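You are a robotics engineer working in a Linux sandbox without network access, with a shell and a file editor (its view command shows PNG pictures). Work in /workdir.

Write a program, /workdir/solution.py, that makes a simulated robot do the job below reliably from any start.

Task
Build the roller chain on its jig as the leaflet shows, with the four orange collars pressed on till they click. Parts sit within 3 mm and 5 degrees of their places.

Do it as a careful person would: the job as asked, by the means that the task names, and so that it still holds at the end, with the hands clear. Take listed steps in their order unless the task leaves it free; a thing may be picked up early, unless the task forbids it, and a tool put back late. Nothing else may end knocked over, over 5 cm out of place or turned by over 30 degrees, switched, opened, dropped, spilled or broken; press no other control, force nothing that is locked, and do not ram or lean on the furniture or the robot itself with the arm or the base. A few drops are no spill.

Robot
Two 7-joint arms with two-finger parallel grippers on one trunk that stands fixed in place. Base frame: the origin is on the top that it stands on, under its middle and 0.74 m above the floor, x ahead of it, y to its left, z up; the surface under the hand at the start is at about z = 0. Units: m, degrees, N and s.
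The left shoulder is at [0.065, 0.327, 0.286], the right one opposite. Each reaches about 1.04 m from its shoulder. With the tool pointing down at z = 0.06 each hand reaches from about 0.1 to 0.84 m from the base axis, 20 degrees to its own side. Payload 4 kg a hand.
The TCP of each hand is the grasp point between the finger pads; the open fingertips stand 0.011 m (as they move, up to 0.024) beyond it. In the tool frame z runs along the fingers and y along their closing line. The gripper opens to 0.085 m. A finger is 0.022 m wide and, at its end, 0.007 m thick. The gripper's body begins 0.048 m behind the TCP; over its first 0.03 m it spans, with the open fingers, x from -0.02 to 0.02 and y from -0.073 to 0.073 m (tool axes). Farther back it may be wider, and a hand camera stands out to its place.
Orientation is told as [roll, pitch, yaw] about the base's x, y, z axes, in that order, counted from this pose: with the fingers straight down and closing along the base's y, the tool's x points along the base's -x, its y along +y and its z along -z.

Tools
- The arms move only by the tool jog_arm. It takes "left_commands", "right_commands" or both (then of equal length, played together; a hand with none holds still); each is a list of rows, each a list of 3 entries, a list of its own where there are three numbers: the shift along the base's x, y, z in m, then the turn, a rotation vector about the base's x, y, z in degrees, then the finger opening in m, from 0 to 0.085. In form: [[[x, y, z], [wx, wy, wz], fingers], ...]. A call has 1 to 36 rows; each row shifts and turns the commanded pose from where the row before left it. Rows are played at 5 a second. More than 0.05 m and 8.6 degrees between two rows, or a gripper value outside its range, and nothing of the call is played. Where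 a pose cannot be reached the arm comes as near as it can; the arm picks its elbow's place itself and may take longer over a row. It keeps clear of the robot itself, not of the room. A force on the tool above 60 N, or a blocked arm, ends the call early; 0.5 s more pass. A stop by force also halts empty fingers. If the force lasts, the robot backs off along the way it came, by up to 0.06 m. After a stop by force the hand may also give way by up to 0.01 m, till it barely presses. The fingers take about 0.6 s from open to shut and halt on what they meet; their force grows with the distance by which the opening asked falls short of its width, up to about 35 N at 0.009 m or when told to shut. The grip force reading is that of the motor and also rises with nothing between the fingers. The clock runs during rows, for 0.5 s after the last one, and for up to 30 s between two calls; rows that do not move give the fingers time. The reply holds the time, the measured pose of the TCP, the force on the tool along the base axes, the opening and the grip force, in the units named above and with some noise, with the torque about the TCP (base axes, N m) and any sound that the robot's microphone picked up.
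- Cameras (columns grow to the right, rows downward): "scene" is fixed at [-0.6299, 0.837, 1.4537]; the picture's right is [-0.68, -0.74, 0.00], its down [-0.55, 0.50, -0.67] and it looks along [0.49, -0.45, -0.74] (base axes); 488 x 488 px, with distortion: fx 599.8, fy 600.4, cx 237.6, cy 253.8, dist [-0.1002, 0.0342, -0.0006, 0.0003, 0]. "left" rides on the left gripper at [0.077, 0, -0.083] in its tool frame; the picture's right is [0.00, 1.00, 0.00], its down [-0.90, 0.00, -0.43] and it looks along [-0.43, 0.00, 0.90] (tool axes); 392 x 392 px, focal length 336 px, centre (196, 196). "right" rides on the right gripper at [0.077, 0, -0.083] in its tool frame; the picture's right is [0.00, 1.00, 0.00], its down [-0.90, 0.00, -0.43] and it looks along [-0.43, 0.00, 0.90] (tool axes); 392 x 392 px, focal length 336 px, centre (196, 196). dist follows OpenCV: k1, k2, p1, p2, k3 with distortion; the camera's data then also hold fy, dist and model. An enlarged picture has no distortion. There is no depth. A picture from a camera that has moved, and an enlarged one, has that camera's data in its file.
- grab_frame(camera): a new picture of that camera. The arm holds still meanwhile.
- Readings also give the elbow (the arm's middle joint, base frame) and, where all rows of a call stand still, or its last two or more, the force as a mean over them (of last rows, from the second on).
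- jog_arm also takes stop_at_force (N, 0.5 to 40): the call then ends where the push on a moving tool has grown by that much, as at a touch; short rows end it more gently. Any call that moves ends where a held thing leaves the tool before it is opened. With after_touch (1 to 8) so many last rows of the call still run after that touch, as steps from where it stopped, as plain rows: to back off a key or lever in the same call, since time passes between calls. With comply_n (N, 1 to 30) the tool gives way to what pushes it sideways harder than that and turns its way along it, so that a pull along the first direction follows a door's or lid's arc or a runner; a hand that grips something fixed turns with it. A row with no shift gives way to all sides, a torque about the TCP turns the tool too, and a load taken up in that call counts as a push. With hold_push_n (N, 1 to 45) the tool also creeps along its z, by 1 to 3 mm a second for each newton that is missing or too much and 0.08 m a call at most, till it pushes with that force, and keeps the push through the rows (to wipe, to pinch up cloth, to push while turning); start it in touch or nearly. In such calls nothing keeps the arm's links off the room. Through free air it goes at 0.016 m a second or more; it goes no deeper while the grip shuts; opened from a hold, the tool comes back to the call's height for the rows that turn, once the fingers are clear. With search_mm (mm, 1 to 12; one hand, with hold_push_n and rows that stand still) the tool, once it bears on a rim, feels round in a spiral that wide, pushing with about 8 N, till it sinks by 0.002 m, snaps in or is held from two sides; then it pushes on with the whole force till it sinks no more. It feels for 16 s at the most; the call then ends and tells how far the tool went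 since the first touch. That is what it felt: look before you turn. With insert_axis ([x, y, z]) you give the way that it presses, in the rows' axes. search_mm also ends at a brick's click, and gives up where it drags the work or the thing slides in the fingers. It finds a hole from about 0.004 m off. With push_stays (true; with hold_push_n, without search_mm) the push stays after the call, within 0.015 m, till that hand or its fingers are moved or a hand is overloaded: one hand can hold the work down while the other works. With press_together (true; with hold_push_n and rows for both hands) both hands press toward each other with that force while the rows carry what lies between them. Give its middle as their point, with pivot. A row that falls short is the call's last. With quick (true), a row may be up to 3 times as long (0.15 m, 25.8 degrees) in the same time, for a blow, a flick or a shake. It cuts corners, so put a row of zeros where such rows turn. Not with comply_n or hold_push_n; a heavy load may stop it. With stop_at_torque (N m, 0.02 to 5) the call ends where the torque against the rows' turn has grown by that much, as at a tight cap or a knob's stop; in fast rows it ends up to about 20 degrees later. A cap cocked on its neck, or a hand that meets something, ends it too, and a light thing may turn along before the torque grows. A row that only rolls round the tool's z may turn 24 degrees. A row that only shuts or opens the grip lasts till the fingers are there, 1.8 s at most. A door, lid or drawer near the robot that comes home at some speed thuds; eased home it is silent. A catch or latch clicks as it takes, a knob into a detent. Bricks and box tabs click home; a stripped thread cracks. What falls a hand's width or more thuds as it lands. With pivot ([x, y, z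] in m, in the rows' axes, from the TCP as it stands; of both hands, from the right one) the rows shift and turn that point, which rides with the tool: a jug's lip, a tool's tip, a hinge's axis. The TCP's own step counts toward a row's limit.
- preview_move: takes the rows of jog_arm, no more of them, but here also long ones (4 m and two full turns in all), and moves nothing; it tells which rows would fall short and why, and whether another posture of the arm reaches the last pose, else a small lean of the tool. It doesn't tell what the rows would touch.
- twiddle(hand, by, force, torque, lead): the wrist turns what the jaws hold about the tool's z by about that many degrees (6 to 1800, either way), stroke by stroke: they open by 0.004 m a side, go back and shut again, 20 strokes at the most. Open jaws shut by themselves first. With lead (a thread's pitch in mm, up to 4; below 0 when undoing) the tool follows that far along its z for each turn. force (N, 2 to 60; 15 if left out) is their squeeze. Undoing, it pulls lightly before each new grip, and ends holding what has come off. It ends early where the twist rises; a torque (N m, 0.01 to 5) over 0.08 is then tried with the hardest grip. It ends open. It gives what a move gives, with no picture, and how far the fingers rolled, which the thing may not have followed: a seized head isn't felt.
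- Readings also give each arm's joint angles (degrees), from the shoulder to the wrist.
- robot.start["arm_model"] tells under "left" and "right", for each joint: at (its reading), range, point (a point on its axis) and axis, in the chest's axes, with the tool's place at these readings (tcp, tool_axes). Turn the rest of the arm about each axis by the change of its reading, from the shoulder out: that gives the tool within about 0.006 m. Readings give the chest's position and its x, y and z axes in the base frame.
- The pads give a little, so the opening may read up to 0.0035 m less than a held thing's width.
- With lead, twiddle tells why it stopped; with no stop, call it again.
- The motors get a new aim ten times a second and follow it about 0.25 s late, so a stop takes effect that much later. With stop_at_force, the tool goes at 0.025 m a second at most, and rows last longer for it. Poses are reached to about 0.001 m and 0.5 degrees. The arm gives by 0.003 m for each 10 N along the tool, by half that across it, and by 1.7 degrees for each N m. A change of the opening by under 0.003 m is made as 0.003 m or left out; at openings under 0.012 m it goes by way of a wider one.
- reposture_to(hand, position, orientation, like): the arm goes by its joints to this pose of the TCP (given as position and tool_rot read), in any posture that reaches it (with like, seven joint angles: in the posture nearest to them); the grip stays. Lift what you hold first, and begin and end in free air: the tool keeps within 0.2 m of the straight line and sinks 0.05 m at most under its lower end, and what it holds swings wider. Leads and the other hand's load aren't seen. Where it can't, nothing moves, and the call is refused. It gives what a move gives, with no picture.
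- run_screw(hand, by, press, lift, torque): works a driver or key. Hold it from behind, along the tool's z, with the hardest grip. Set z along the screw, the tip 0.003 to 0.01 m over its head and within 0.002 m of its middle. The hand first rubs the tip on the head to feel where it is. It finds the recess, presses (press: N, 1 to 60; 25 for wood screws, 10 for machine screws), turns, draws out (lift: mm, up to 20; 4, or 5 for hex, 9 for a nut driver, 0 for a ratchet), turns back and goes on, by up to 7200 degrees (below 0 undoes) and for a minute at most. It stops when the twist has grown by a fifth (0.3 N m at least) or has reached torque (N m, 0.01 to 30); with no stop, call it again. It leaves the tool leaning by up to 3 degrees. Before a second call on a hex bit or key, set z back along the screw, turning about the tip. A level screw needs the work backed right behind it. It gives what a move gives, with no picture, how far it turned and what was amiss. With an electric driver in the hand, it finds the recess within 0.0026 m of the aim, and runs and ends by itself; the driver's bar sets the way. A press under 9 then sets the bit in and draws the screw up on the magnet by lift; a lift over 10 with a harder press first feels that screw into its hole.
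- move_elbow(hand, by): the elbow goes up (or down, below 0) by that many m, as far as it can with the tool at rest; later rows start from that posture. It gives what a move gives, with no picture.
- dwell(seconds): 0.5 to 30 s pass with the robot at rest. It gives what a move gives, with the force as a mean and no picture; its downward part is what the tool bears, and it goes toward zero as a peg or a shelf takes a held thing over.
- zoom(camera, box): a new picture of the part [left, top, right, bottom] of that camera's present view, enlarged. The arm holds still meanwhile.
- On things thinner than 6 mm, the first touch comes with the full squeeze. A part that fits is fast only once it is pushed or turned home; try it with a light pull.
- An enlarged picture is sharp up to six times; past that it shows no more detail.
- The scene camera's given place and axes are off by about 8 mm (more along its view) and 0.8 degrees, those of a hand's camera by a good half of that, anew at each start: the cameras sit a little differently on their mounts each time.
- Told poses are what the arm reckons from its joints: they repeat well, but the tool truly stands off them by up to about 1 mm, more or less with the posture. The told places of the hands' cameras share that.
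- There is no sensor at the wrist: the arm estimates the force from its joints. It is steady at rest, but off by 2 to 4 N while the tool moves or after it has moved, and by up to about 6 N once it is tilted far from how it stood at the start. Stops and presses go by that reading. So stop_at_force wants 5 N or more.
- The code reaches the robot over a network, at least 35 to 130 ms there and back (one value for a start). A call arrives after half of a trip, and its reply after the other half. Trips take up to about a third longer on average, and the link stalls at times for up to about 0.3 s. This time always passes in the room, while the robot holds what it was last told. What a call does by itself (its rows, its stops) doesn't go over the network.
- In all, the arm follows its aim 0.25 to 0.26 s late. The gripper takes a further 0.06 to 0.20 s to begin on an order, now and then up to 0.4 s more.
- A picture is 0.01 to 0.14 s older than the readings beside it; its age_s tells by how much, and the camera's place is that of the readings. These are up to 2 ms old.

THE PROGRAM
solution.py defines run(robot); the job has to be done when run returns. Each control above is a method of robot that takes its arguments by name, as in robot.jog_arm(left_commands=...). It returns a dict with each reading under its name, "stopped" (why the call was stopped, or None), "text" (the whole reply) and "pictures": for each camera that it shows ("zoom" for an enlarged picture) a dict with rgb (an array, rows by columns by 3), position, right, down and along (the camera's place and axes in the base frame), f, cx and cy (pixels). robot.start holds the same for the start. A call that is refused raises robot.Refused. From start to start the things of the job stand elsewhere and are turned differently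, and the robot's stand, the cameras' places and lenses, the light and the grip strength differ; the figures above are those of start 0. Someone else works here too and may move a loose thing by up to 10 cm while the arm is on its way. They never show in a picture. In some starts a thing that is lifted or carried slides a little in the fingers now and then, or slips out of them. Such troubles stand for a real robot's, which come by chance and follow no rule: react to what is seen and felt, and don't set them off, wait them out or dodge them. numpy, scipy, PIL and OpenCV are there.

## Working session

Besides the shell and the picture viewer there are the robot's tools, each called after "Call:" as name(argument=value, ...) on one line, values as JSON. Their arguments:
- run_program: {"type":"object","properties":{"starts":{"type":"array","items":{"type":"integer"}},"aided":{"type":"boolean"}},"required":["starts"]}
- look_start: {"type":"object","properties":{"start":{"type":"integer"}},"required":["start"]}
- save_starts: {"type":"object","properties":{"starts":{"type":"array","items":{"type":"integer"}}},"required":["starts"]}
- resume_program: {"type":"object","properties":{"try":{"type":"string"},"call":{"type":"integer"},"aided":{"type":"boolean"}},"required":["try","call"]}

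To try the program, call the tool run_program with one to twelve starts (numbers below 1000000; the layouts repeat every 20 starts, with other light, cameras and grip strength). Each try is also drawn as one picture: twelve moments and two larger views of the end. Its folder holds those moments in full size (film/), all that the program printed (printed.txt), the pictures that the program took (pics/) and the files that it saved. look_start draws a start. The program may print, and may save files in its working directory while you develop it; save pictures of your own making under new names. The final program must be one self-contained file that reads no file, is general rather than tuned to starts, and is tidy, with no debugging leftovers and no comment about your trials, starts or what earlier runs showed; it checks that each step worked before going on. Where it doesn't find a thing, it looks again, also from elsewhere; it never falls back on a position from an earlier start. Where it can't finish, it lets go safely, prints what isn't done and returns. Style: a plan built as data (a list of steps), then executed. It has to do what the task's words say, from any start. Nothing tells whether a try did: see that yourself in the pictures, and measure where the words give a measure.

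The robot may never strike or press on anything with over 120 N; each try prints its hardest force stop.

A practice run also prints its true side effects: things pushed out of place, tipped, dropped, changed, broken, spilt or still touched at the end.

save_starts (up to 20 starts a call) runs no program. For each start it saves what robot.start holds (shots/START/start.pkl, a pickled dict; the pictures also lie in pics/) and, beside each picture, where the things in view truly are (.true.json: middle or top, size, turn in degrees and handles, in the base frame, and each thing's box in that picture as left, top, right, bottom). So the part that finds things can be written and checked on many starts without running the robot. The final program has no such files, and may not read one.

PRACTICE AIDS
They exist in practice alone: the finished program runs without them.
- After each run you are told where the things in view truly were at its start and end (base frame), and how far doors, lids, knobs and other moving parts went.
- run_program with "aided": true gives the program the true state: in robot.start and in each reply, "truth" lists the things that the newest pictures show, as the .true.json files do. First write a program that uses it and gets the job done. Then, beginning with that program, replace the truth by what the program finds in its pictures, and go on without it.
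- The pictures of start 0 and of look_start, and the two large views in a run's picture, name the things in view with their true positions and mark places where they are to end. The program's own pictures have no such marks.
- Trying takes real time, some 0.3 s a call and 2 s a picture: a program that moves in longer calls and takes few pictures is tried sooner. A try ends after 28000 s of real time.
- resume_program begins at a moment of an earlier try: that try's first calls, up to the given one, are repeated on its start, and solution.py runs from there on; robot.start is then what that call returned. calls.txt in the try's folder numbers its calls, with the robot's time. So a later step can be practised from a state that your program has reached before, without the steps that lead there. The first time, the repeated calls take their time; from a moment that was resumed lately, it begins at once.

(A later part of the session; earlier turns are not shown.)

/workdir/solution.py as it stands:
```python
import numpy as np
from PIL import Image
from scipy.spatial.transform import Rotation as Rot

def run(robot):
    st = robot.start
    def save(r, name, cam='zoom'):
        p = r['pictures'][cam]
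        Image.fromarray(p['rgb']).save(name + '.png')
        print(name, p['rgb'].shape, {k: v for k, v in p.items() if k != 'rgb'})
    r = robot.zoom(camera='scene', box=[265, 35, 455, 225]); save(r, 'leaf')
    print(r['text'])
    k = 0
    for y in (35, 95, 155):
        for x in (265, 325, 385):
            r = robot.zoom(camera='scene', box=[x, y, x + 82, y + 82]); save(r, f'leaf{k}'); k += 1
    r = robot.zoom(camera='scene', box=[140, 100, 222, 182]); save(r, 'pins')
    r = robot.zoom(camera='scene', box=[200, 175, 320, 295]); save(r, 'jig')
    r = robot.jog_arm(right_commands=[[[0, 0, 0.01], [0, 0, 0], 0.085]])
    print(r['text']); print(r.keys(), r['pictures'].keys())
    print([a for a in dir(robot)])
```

View /workdir/tmp/leaf.png

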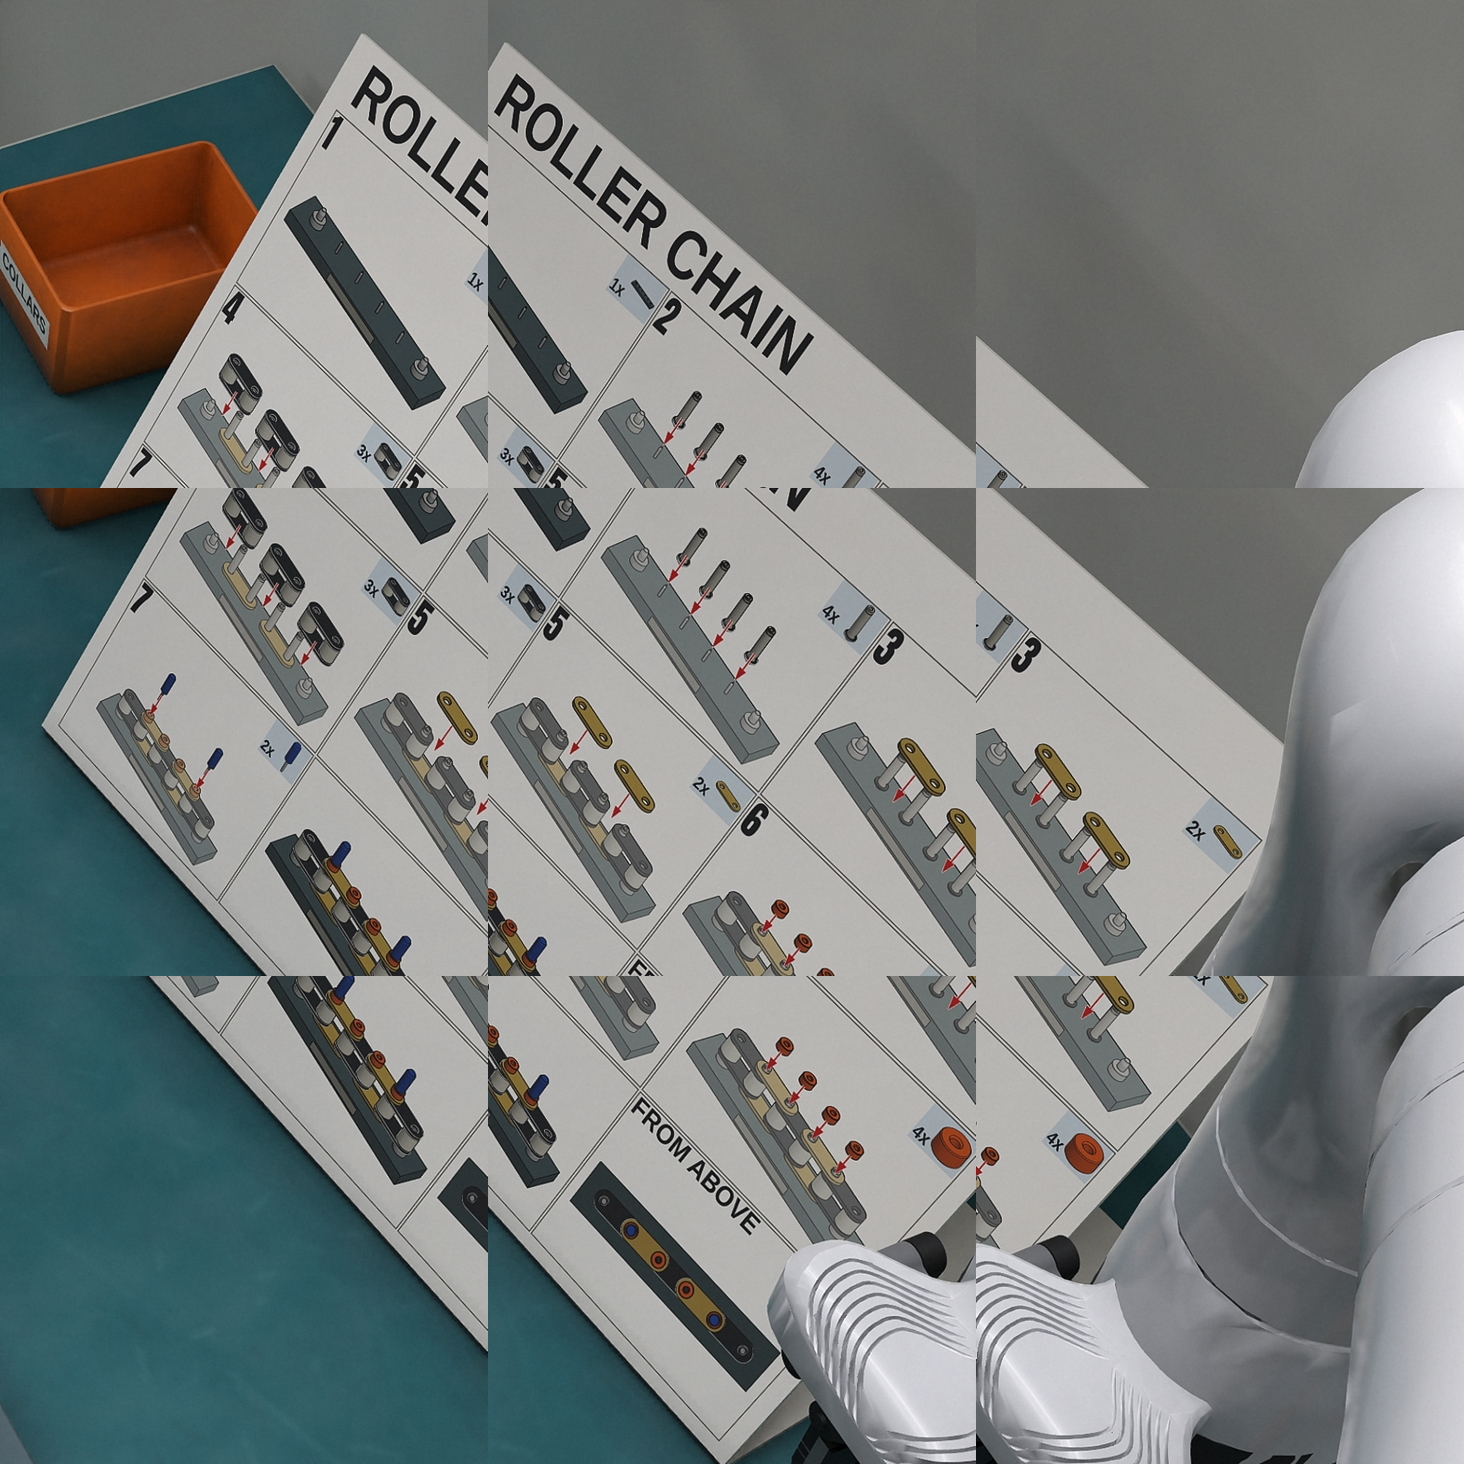

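View /workdir/tmp/a.png

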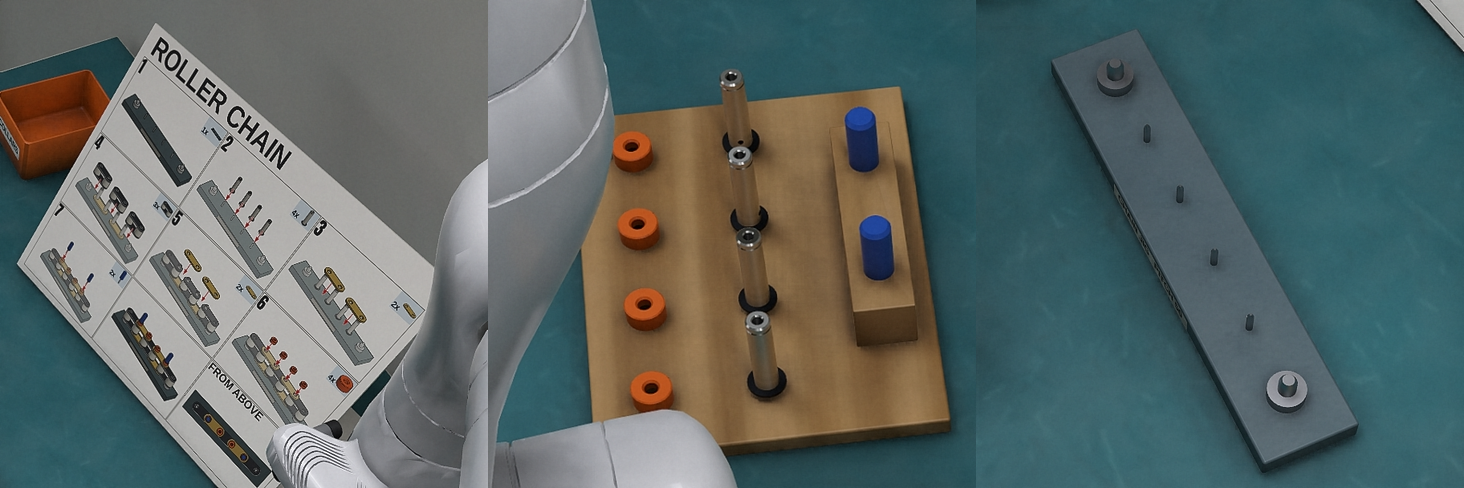

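```bash
cd /workdir; cat > devlib.py <<'EOF'
import numpy as np, pickle, math
from PIL import Image
from scipy.spatial.transform import Rotation as Rot
R0 = np.diag([-1.0, 1.0, -1.0])
def rot_of(rpy): return Rot.from_euler('xyz', rpy, degrees=True)
class Dev:
    def __init__(s, robot):
        s.r = robot; s.st = dict(robot.start); s.grip = {h: min(0.085, s.st[h + '_opening']) for h in ('left', 'right')}
        s.log = []
    def up(s, r):
        for k, v in r.items():
            if k != 'pictures': s.st[k] = v
        return r
    def pos(s, h): return np.array(s.st[h + '_position'])
    def rot(s, h): return rot_of(s.st[h + '_tool_rot'])
    def jog(s, h, rows, **kw):
        rows = [[list(map(float, a)), list(map(float, b)), float(c)] for a, b, c in rows]
        r = s.up(s.r.jog_arm(**{h + '_commands': rows}, **kw)); s.grip[h] = rows[-1][2]
        if r['stopped']: print('STOP', r['stopped'])
        return r
    def go(s, h, p, rpy, grip=None, step=0.04, **kw):
        if grip is None: grip = s.grip[h]
        d = np.array(p) - s.pos(h); w = (rot_of(rpy) * s.rot(h).inv()).as_rotvec(degrees=True)
        n = max(1, int(math.ceil(max(np.linalg.norm(d) / step, np.linalg.norm(w) / 8))))
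        return s.jog(h, [[d / n, w / n, grip]] * n, **kw)
    def pic(s, cam, name, box=None):
        r = s.r.zoom(camera=cam, box=[int(b) for b in box]) if box is not None else s.r.grab_frame(camera=cam)
        p = dict(r['pictures']['zoom' if box is not None else cam])
        if cam != 'scene': p['tcp'] = s.pos(cam); p['rpy'] = s.st[cam + '_tool_rot']; p['opening'] = s.st[cam + '_opening']
        p['truth'] = r.get('truth'); p['text'] = r['text']
        pickle.dump(p, open(name + '.pkl', 'wb')); Image.fromarray(p['rgb']).save(name + '.png')
        return p
    def show(s, h, tag=''):
        print(tag, 't=%.1f' % s.st['clock'], *[f"{k}={s.st[h + '_' + k]}" for k in ('position', 'tool_rot', 'contact_force', 'opening', 'grasp_force', 'joint angles')], s.st.get(h + " joints allow a turn about the tool's z of"))
def things(truth, name):
    if isinstance(truth, dict): truth = truth['things']
    return [t for t in truth if t['name'] == name]
EOF
cat > body.py <<'EOF'
def run(robot):
    d = Dev(robot)
    T = robot.start['truth']
    print(type(T))
    jig = np.array(things(T, 'chain jig')[0]['centre'])
    d.go('right', [0.40, jig[1] - 0.12, 0.33], [0, 0, 0]); d.show('right')
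    d.go('right', [0.40, jig[1] - 0.08, 0.33], [0, -20, 10]); d.show('right')
    d.pic('right', 'leaf')
    d.pic('right', 'leafz', [100, 60, 340, 300])
EOF
cat devlib.py body.py > solution.py
```

```text
(no output)
```

```bash
cd /workdir; python3 -c "
from PIL import Image
import pickle
for c in ['left','right']:
    M=Image.new('RGB',(392*5,392*4))
    for i in range(20):
        im=Image.fromarray(pickle.load(open(f'shots/{i}/start.pkl','rb'))['pictures'][c]['rgb']).rotate(180)
        M.paste(im,((i%5)*392,(i//5)*392))
    M.save(f'tmp/{c}s.png')
"
```

```text
(no output)
```

View /workdir/tmp/lefts.png

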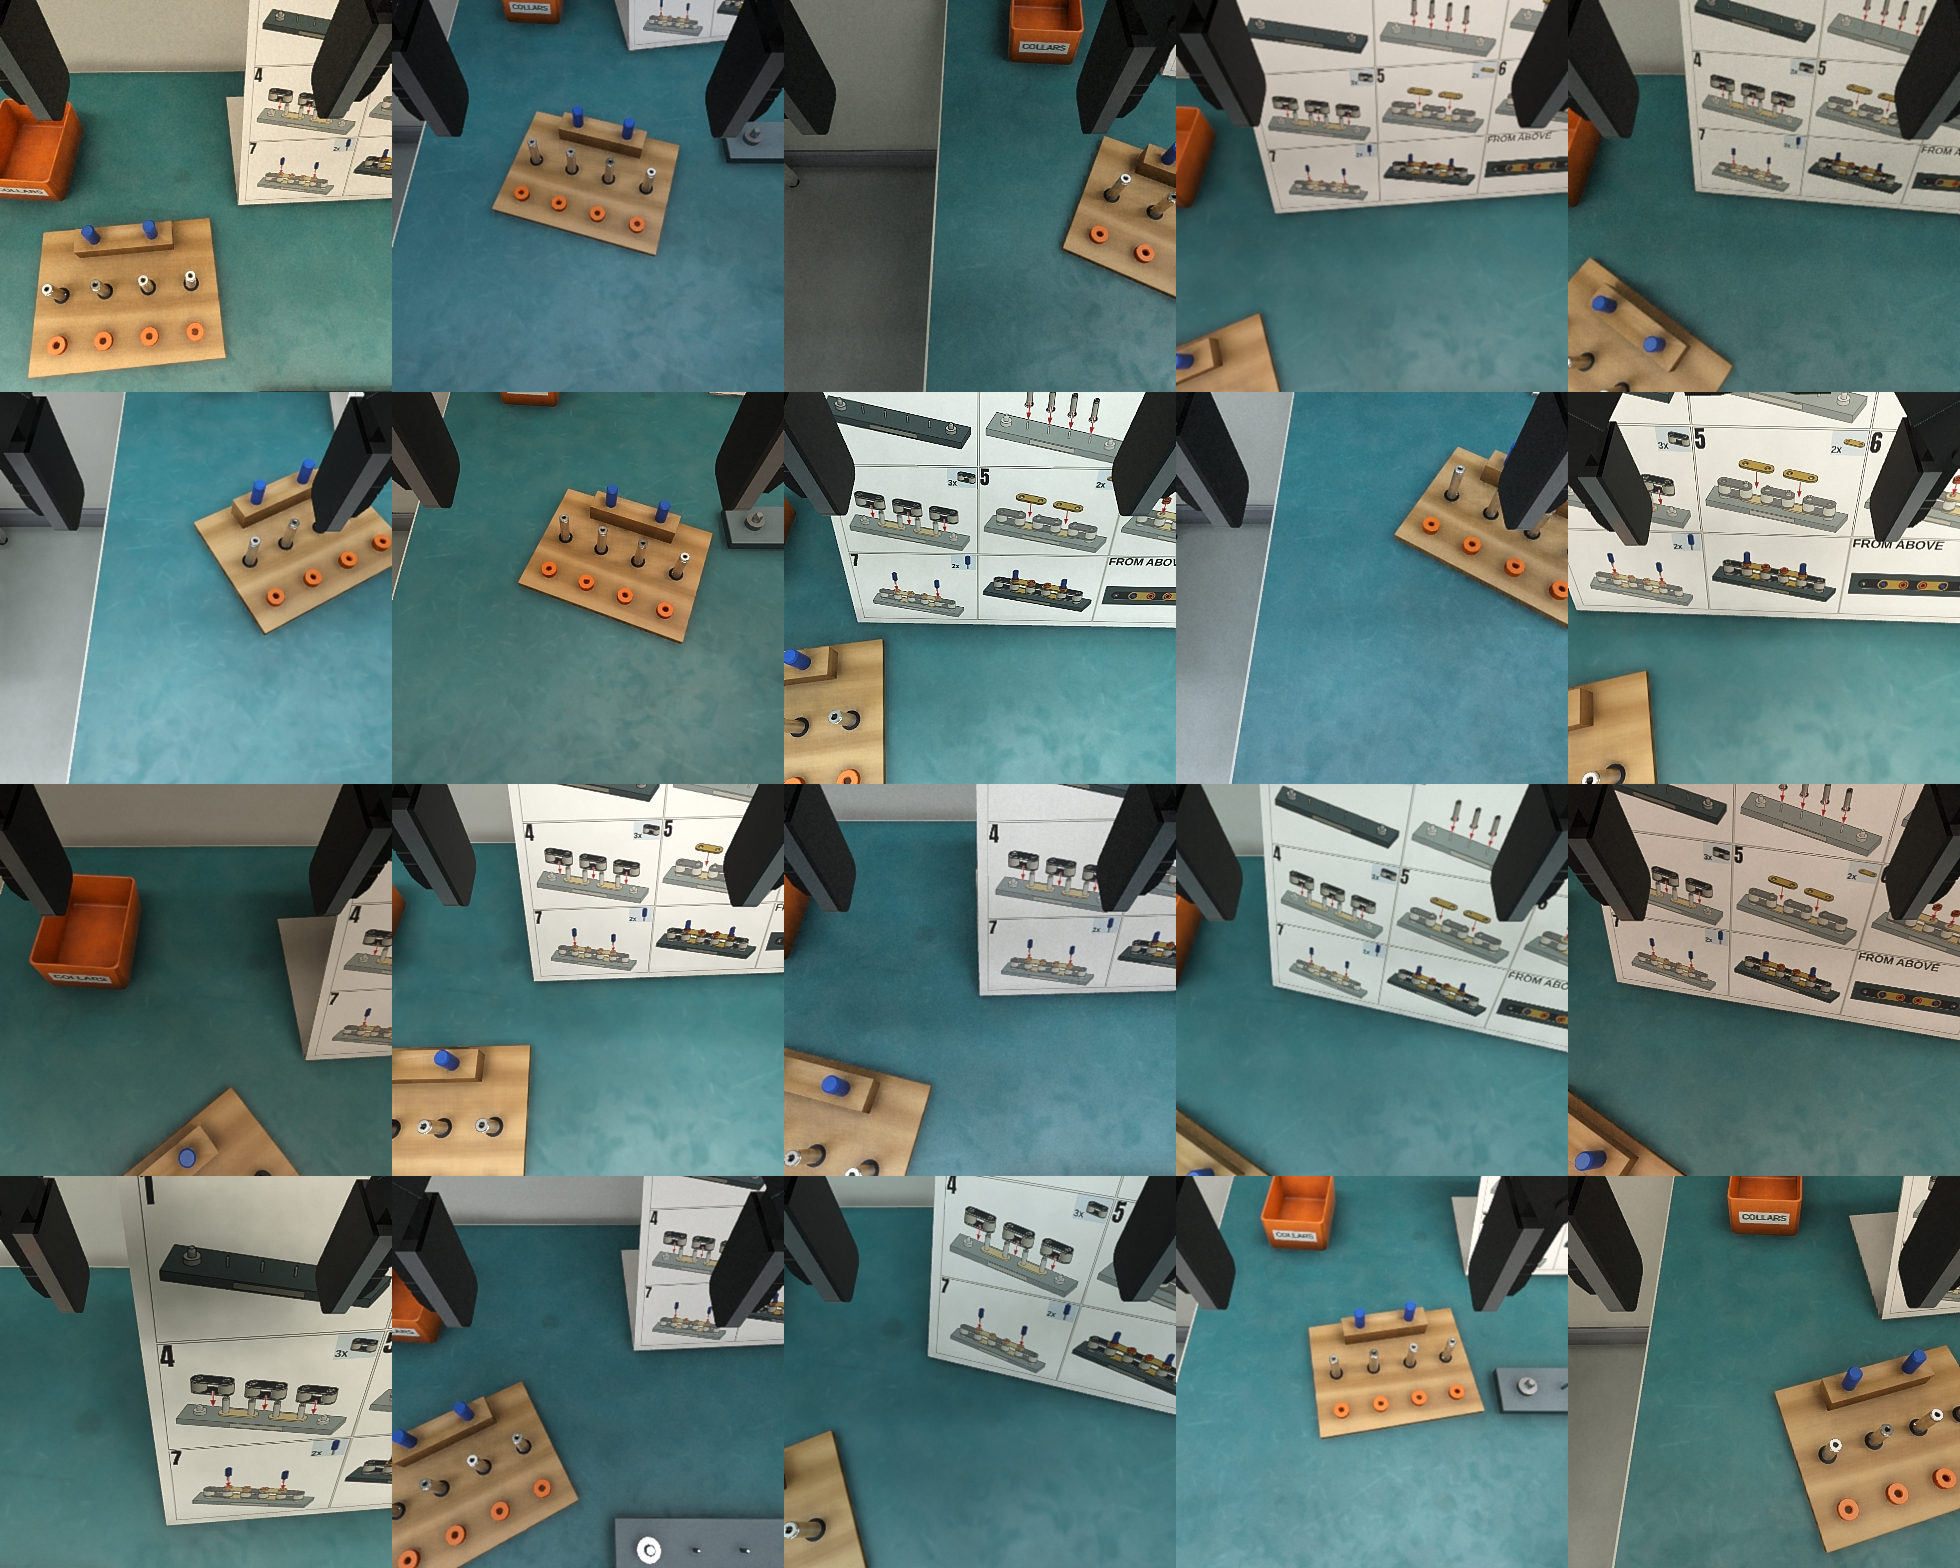

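```bash
cd /workdir; cat > body.py <<'EOF'
def run(robot):
    d = Dev(robot)
    T = robot.start['truth']
    jig = np.array(things(T, 'chain jig')[0]['centre'])
    d.go('left', [0.33, jig[1] + 0.36, 0.33], [0, 0, 0]); d.show('left')
    d.pic('left', 'board')
    d.go('right', [0.38, jig[1] - 0.02, 0.33], [0, 0, 0]); d.show('right')
    d.pic('right', 'leaf')
    d.pic('right', 'leafz', [76, 130, 316, 370])
    d.go('right', [0.22, jig[1] - 0.28, 0.38], [0, 0, 0]); d.show('right')
    d.pic('right', 'parts')
EOF
cat devlib.py body.py > solution.py
```

```text
(no output)
```

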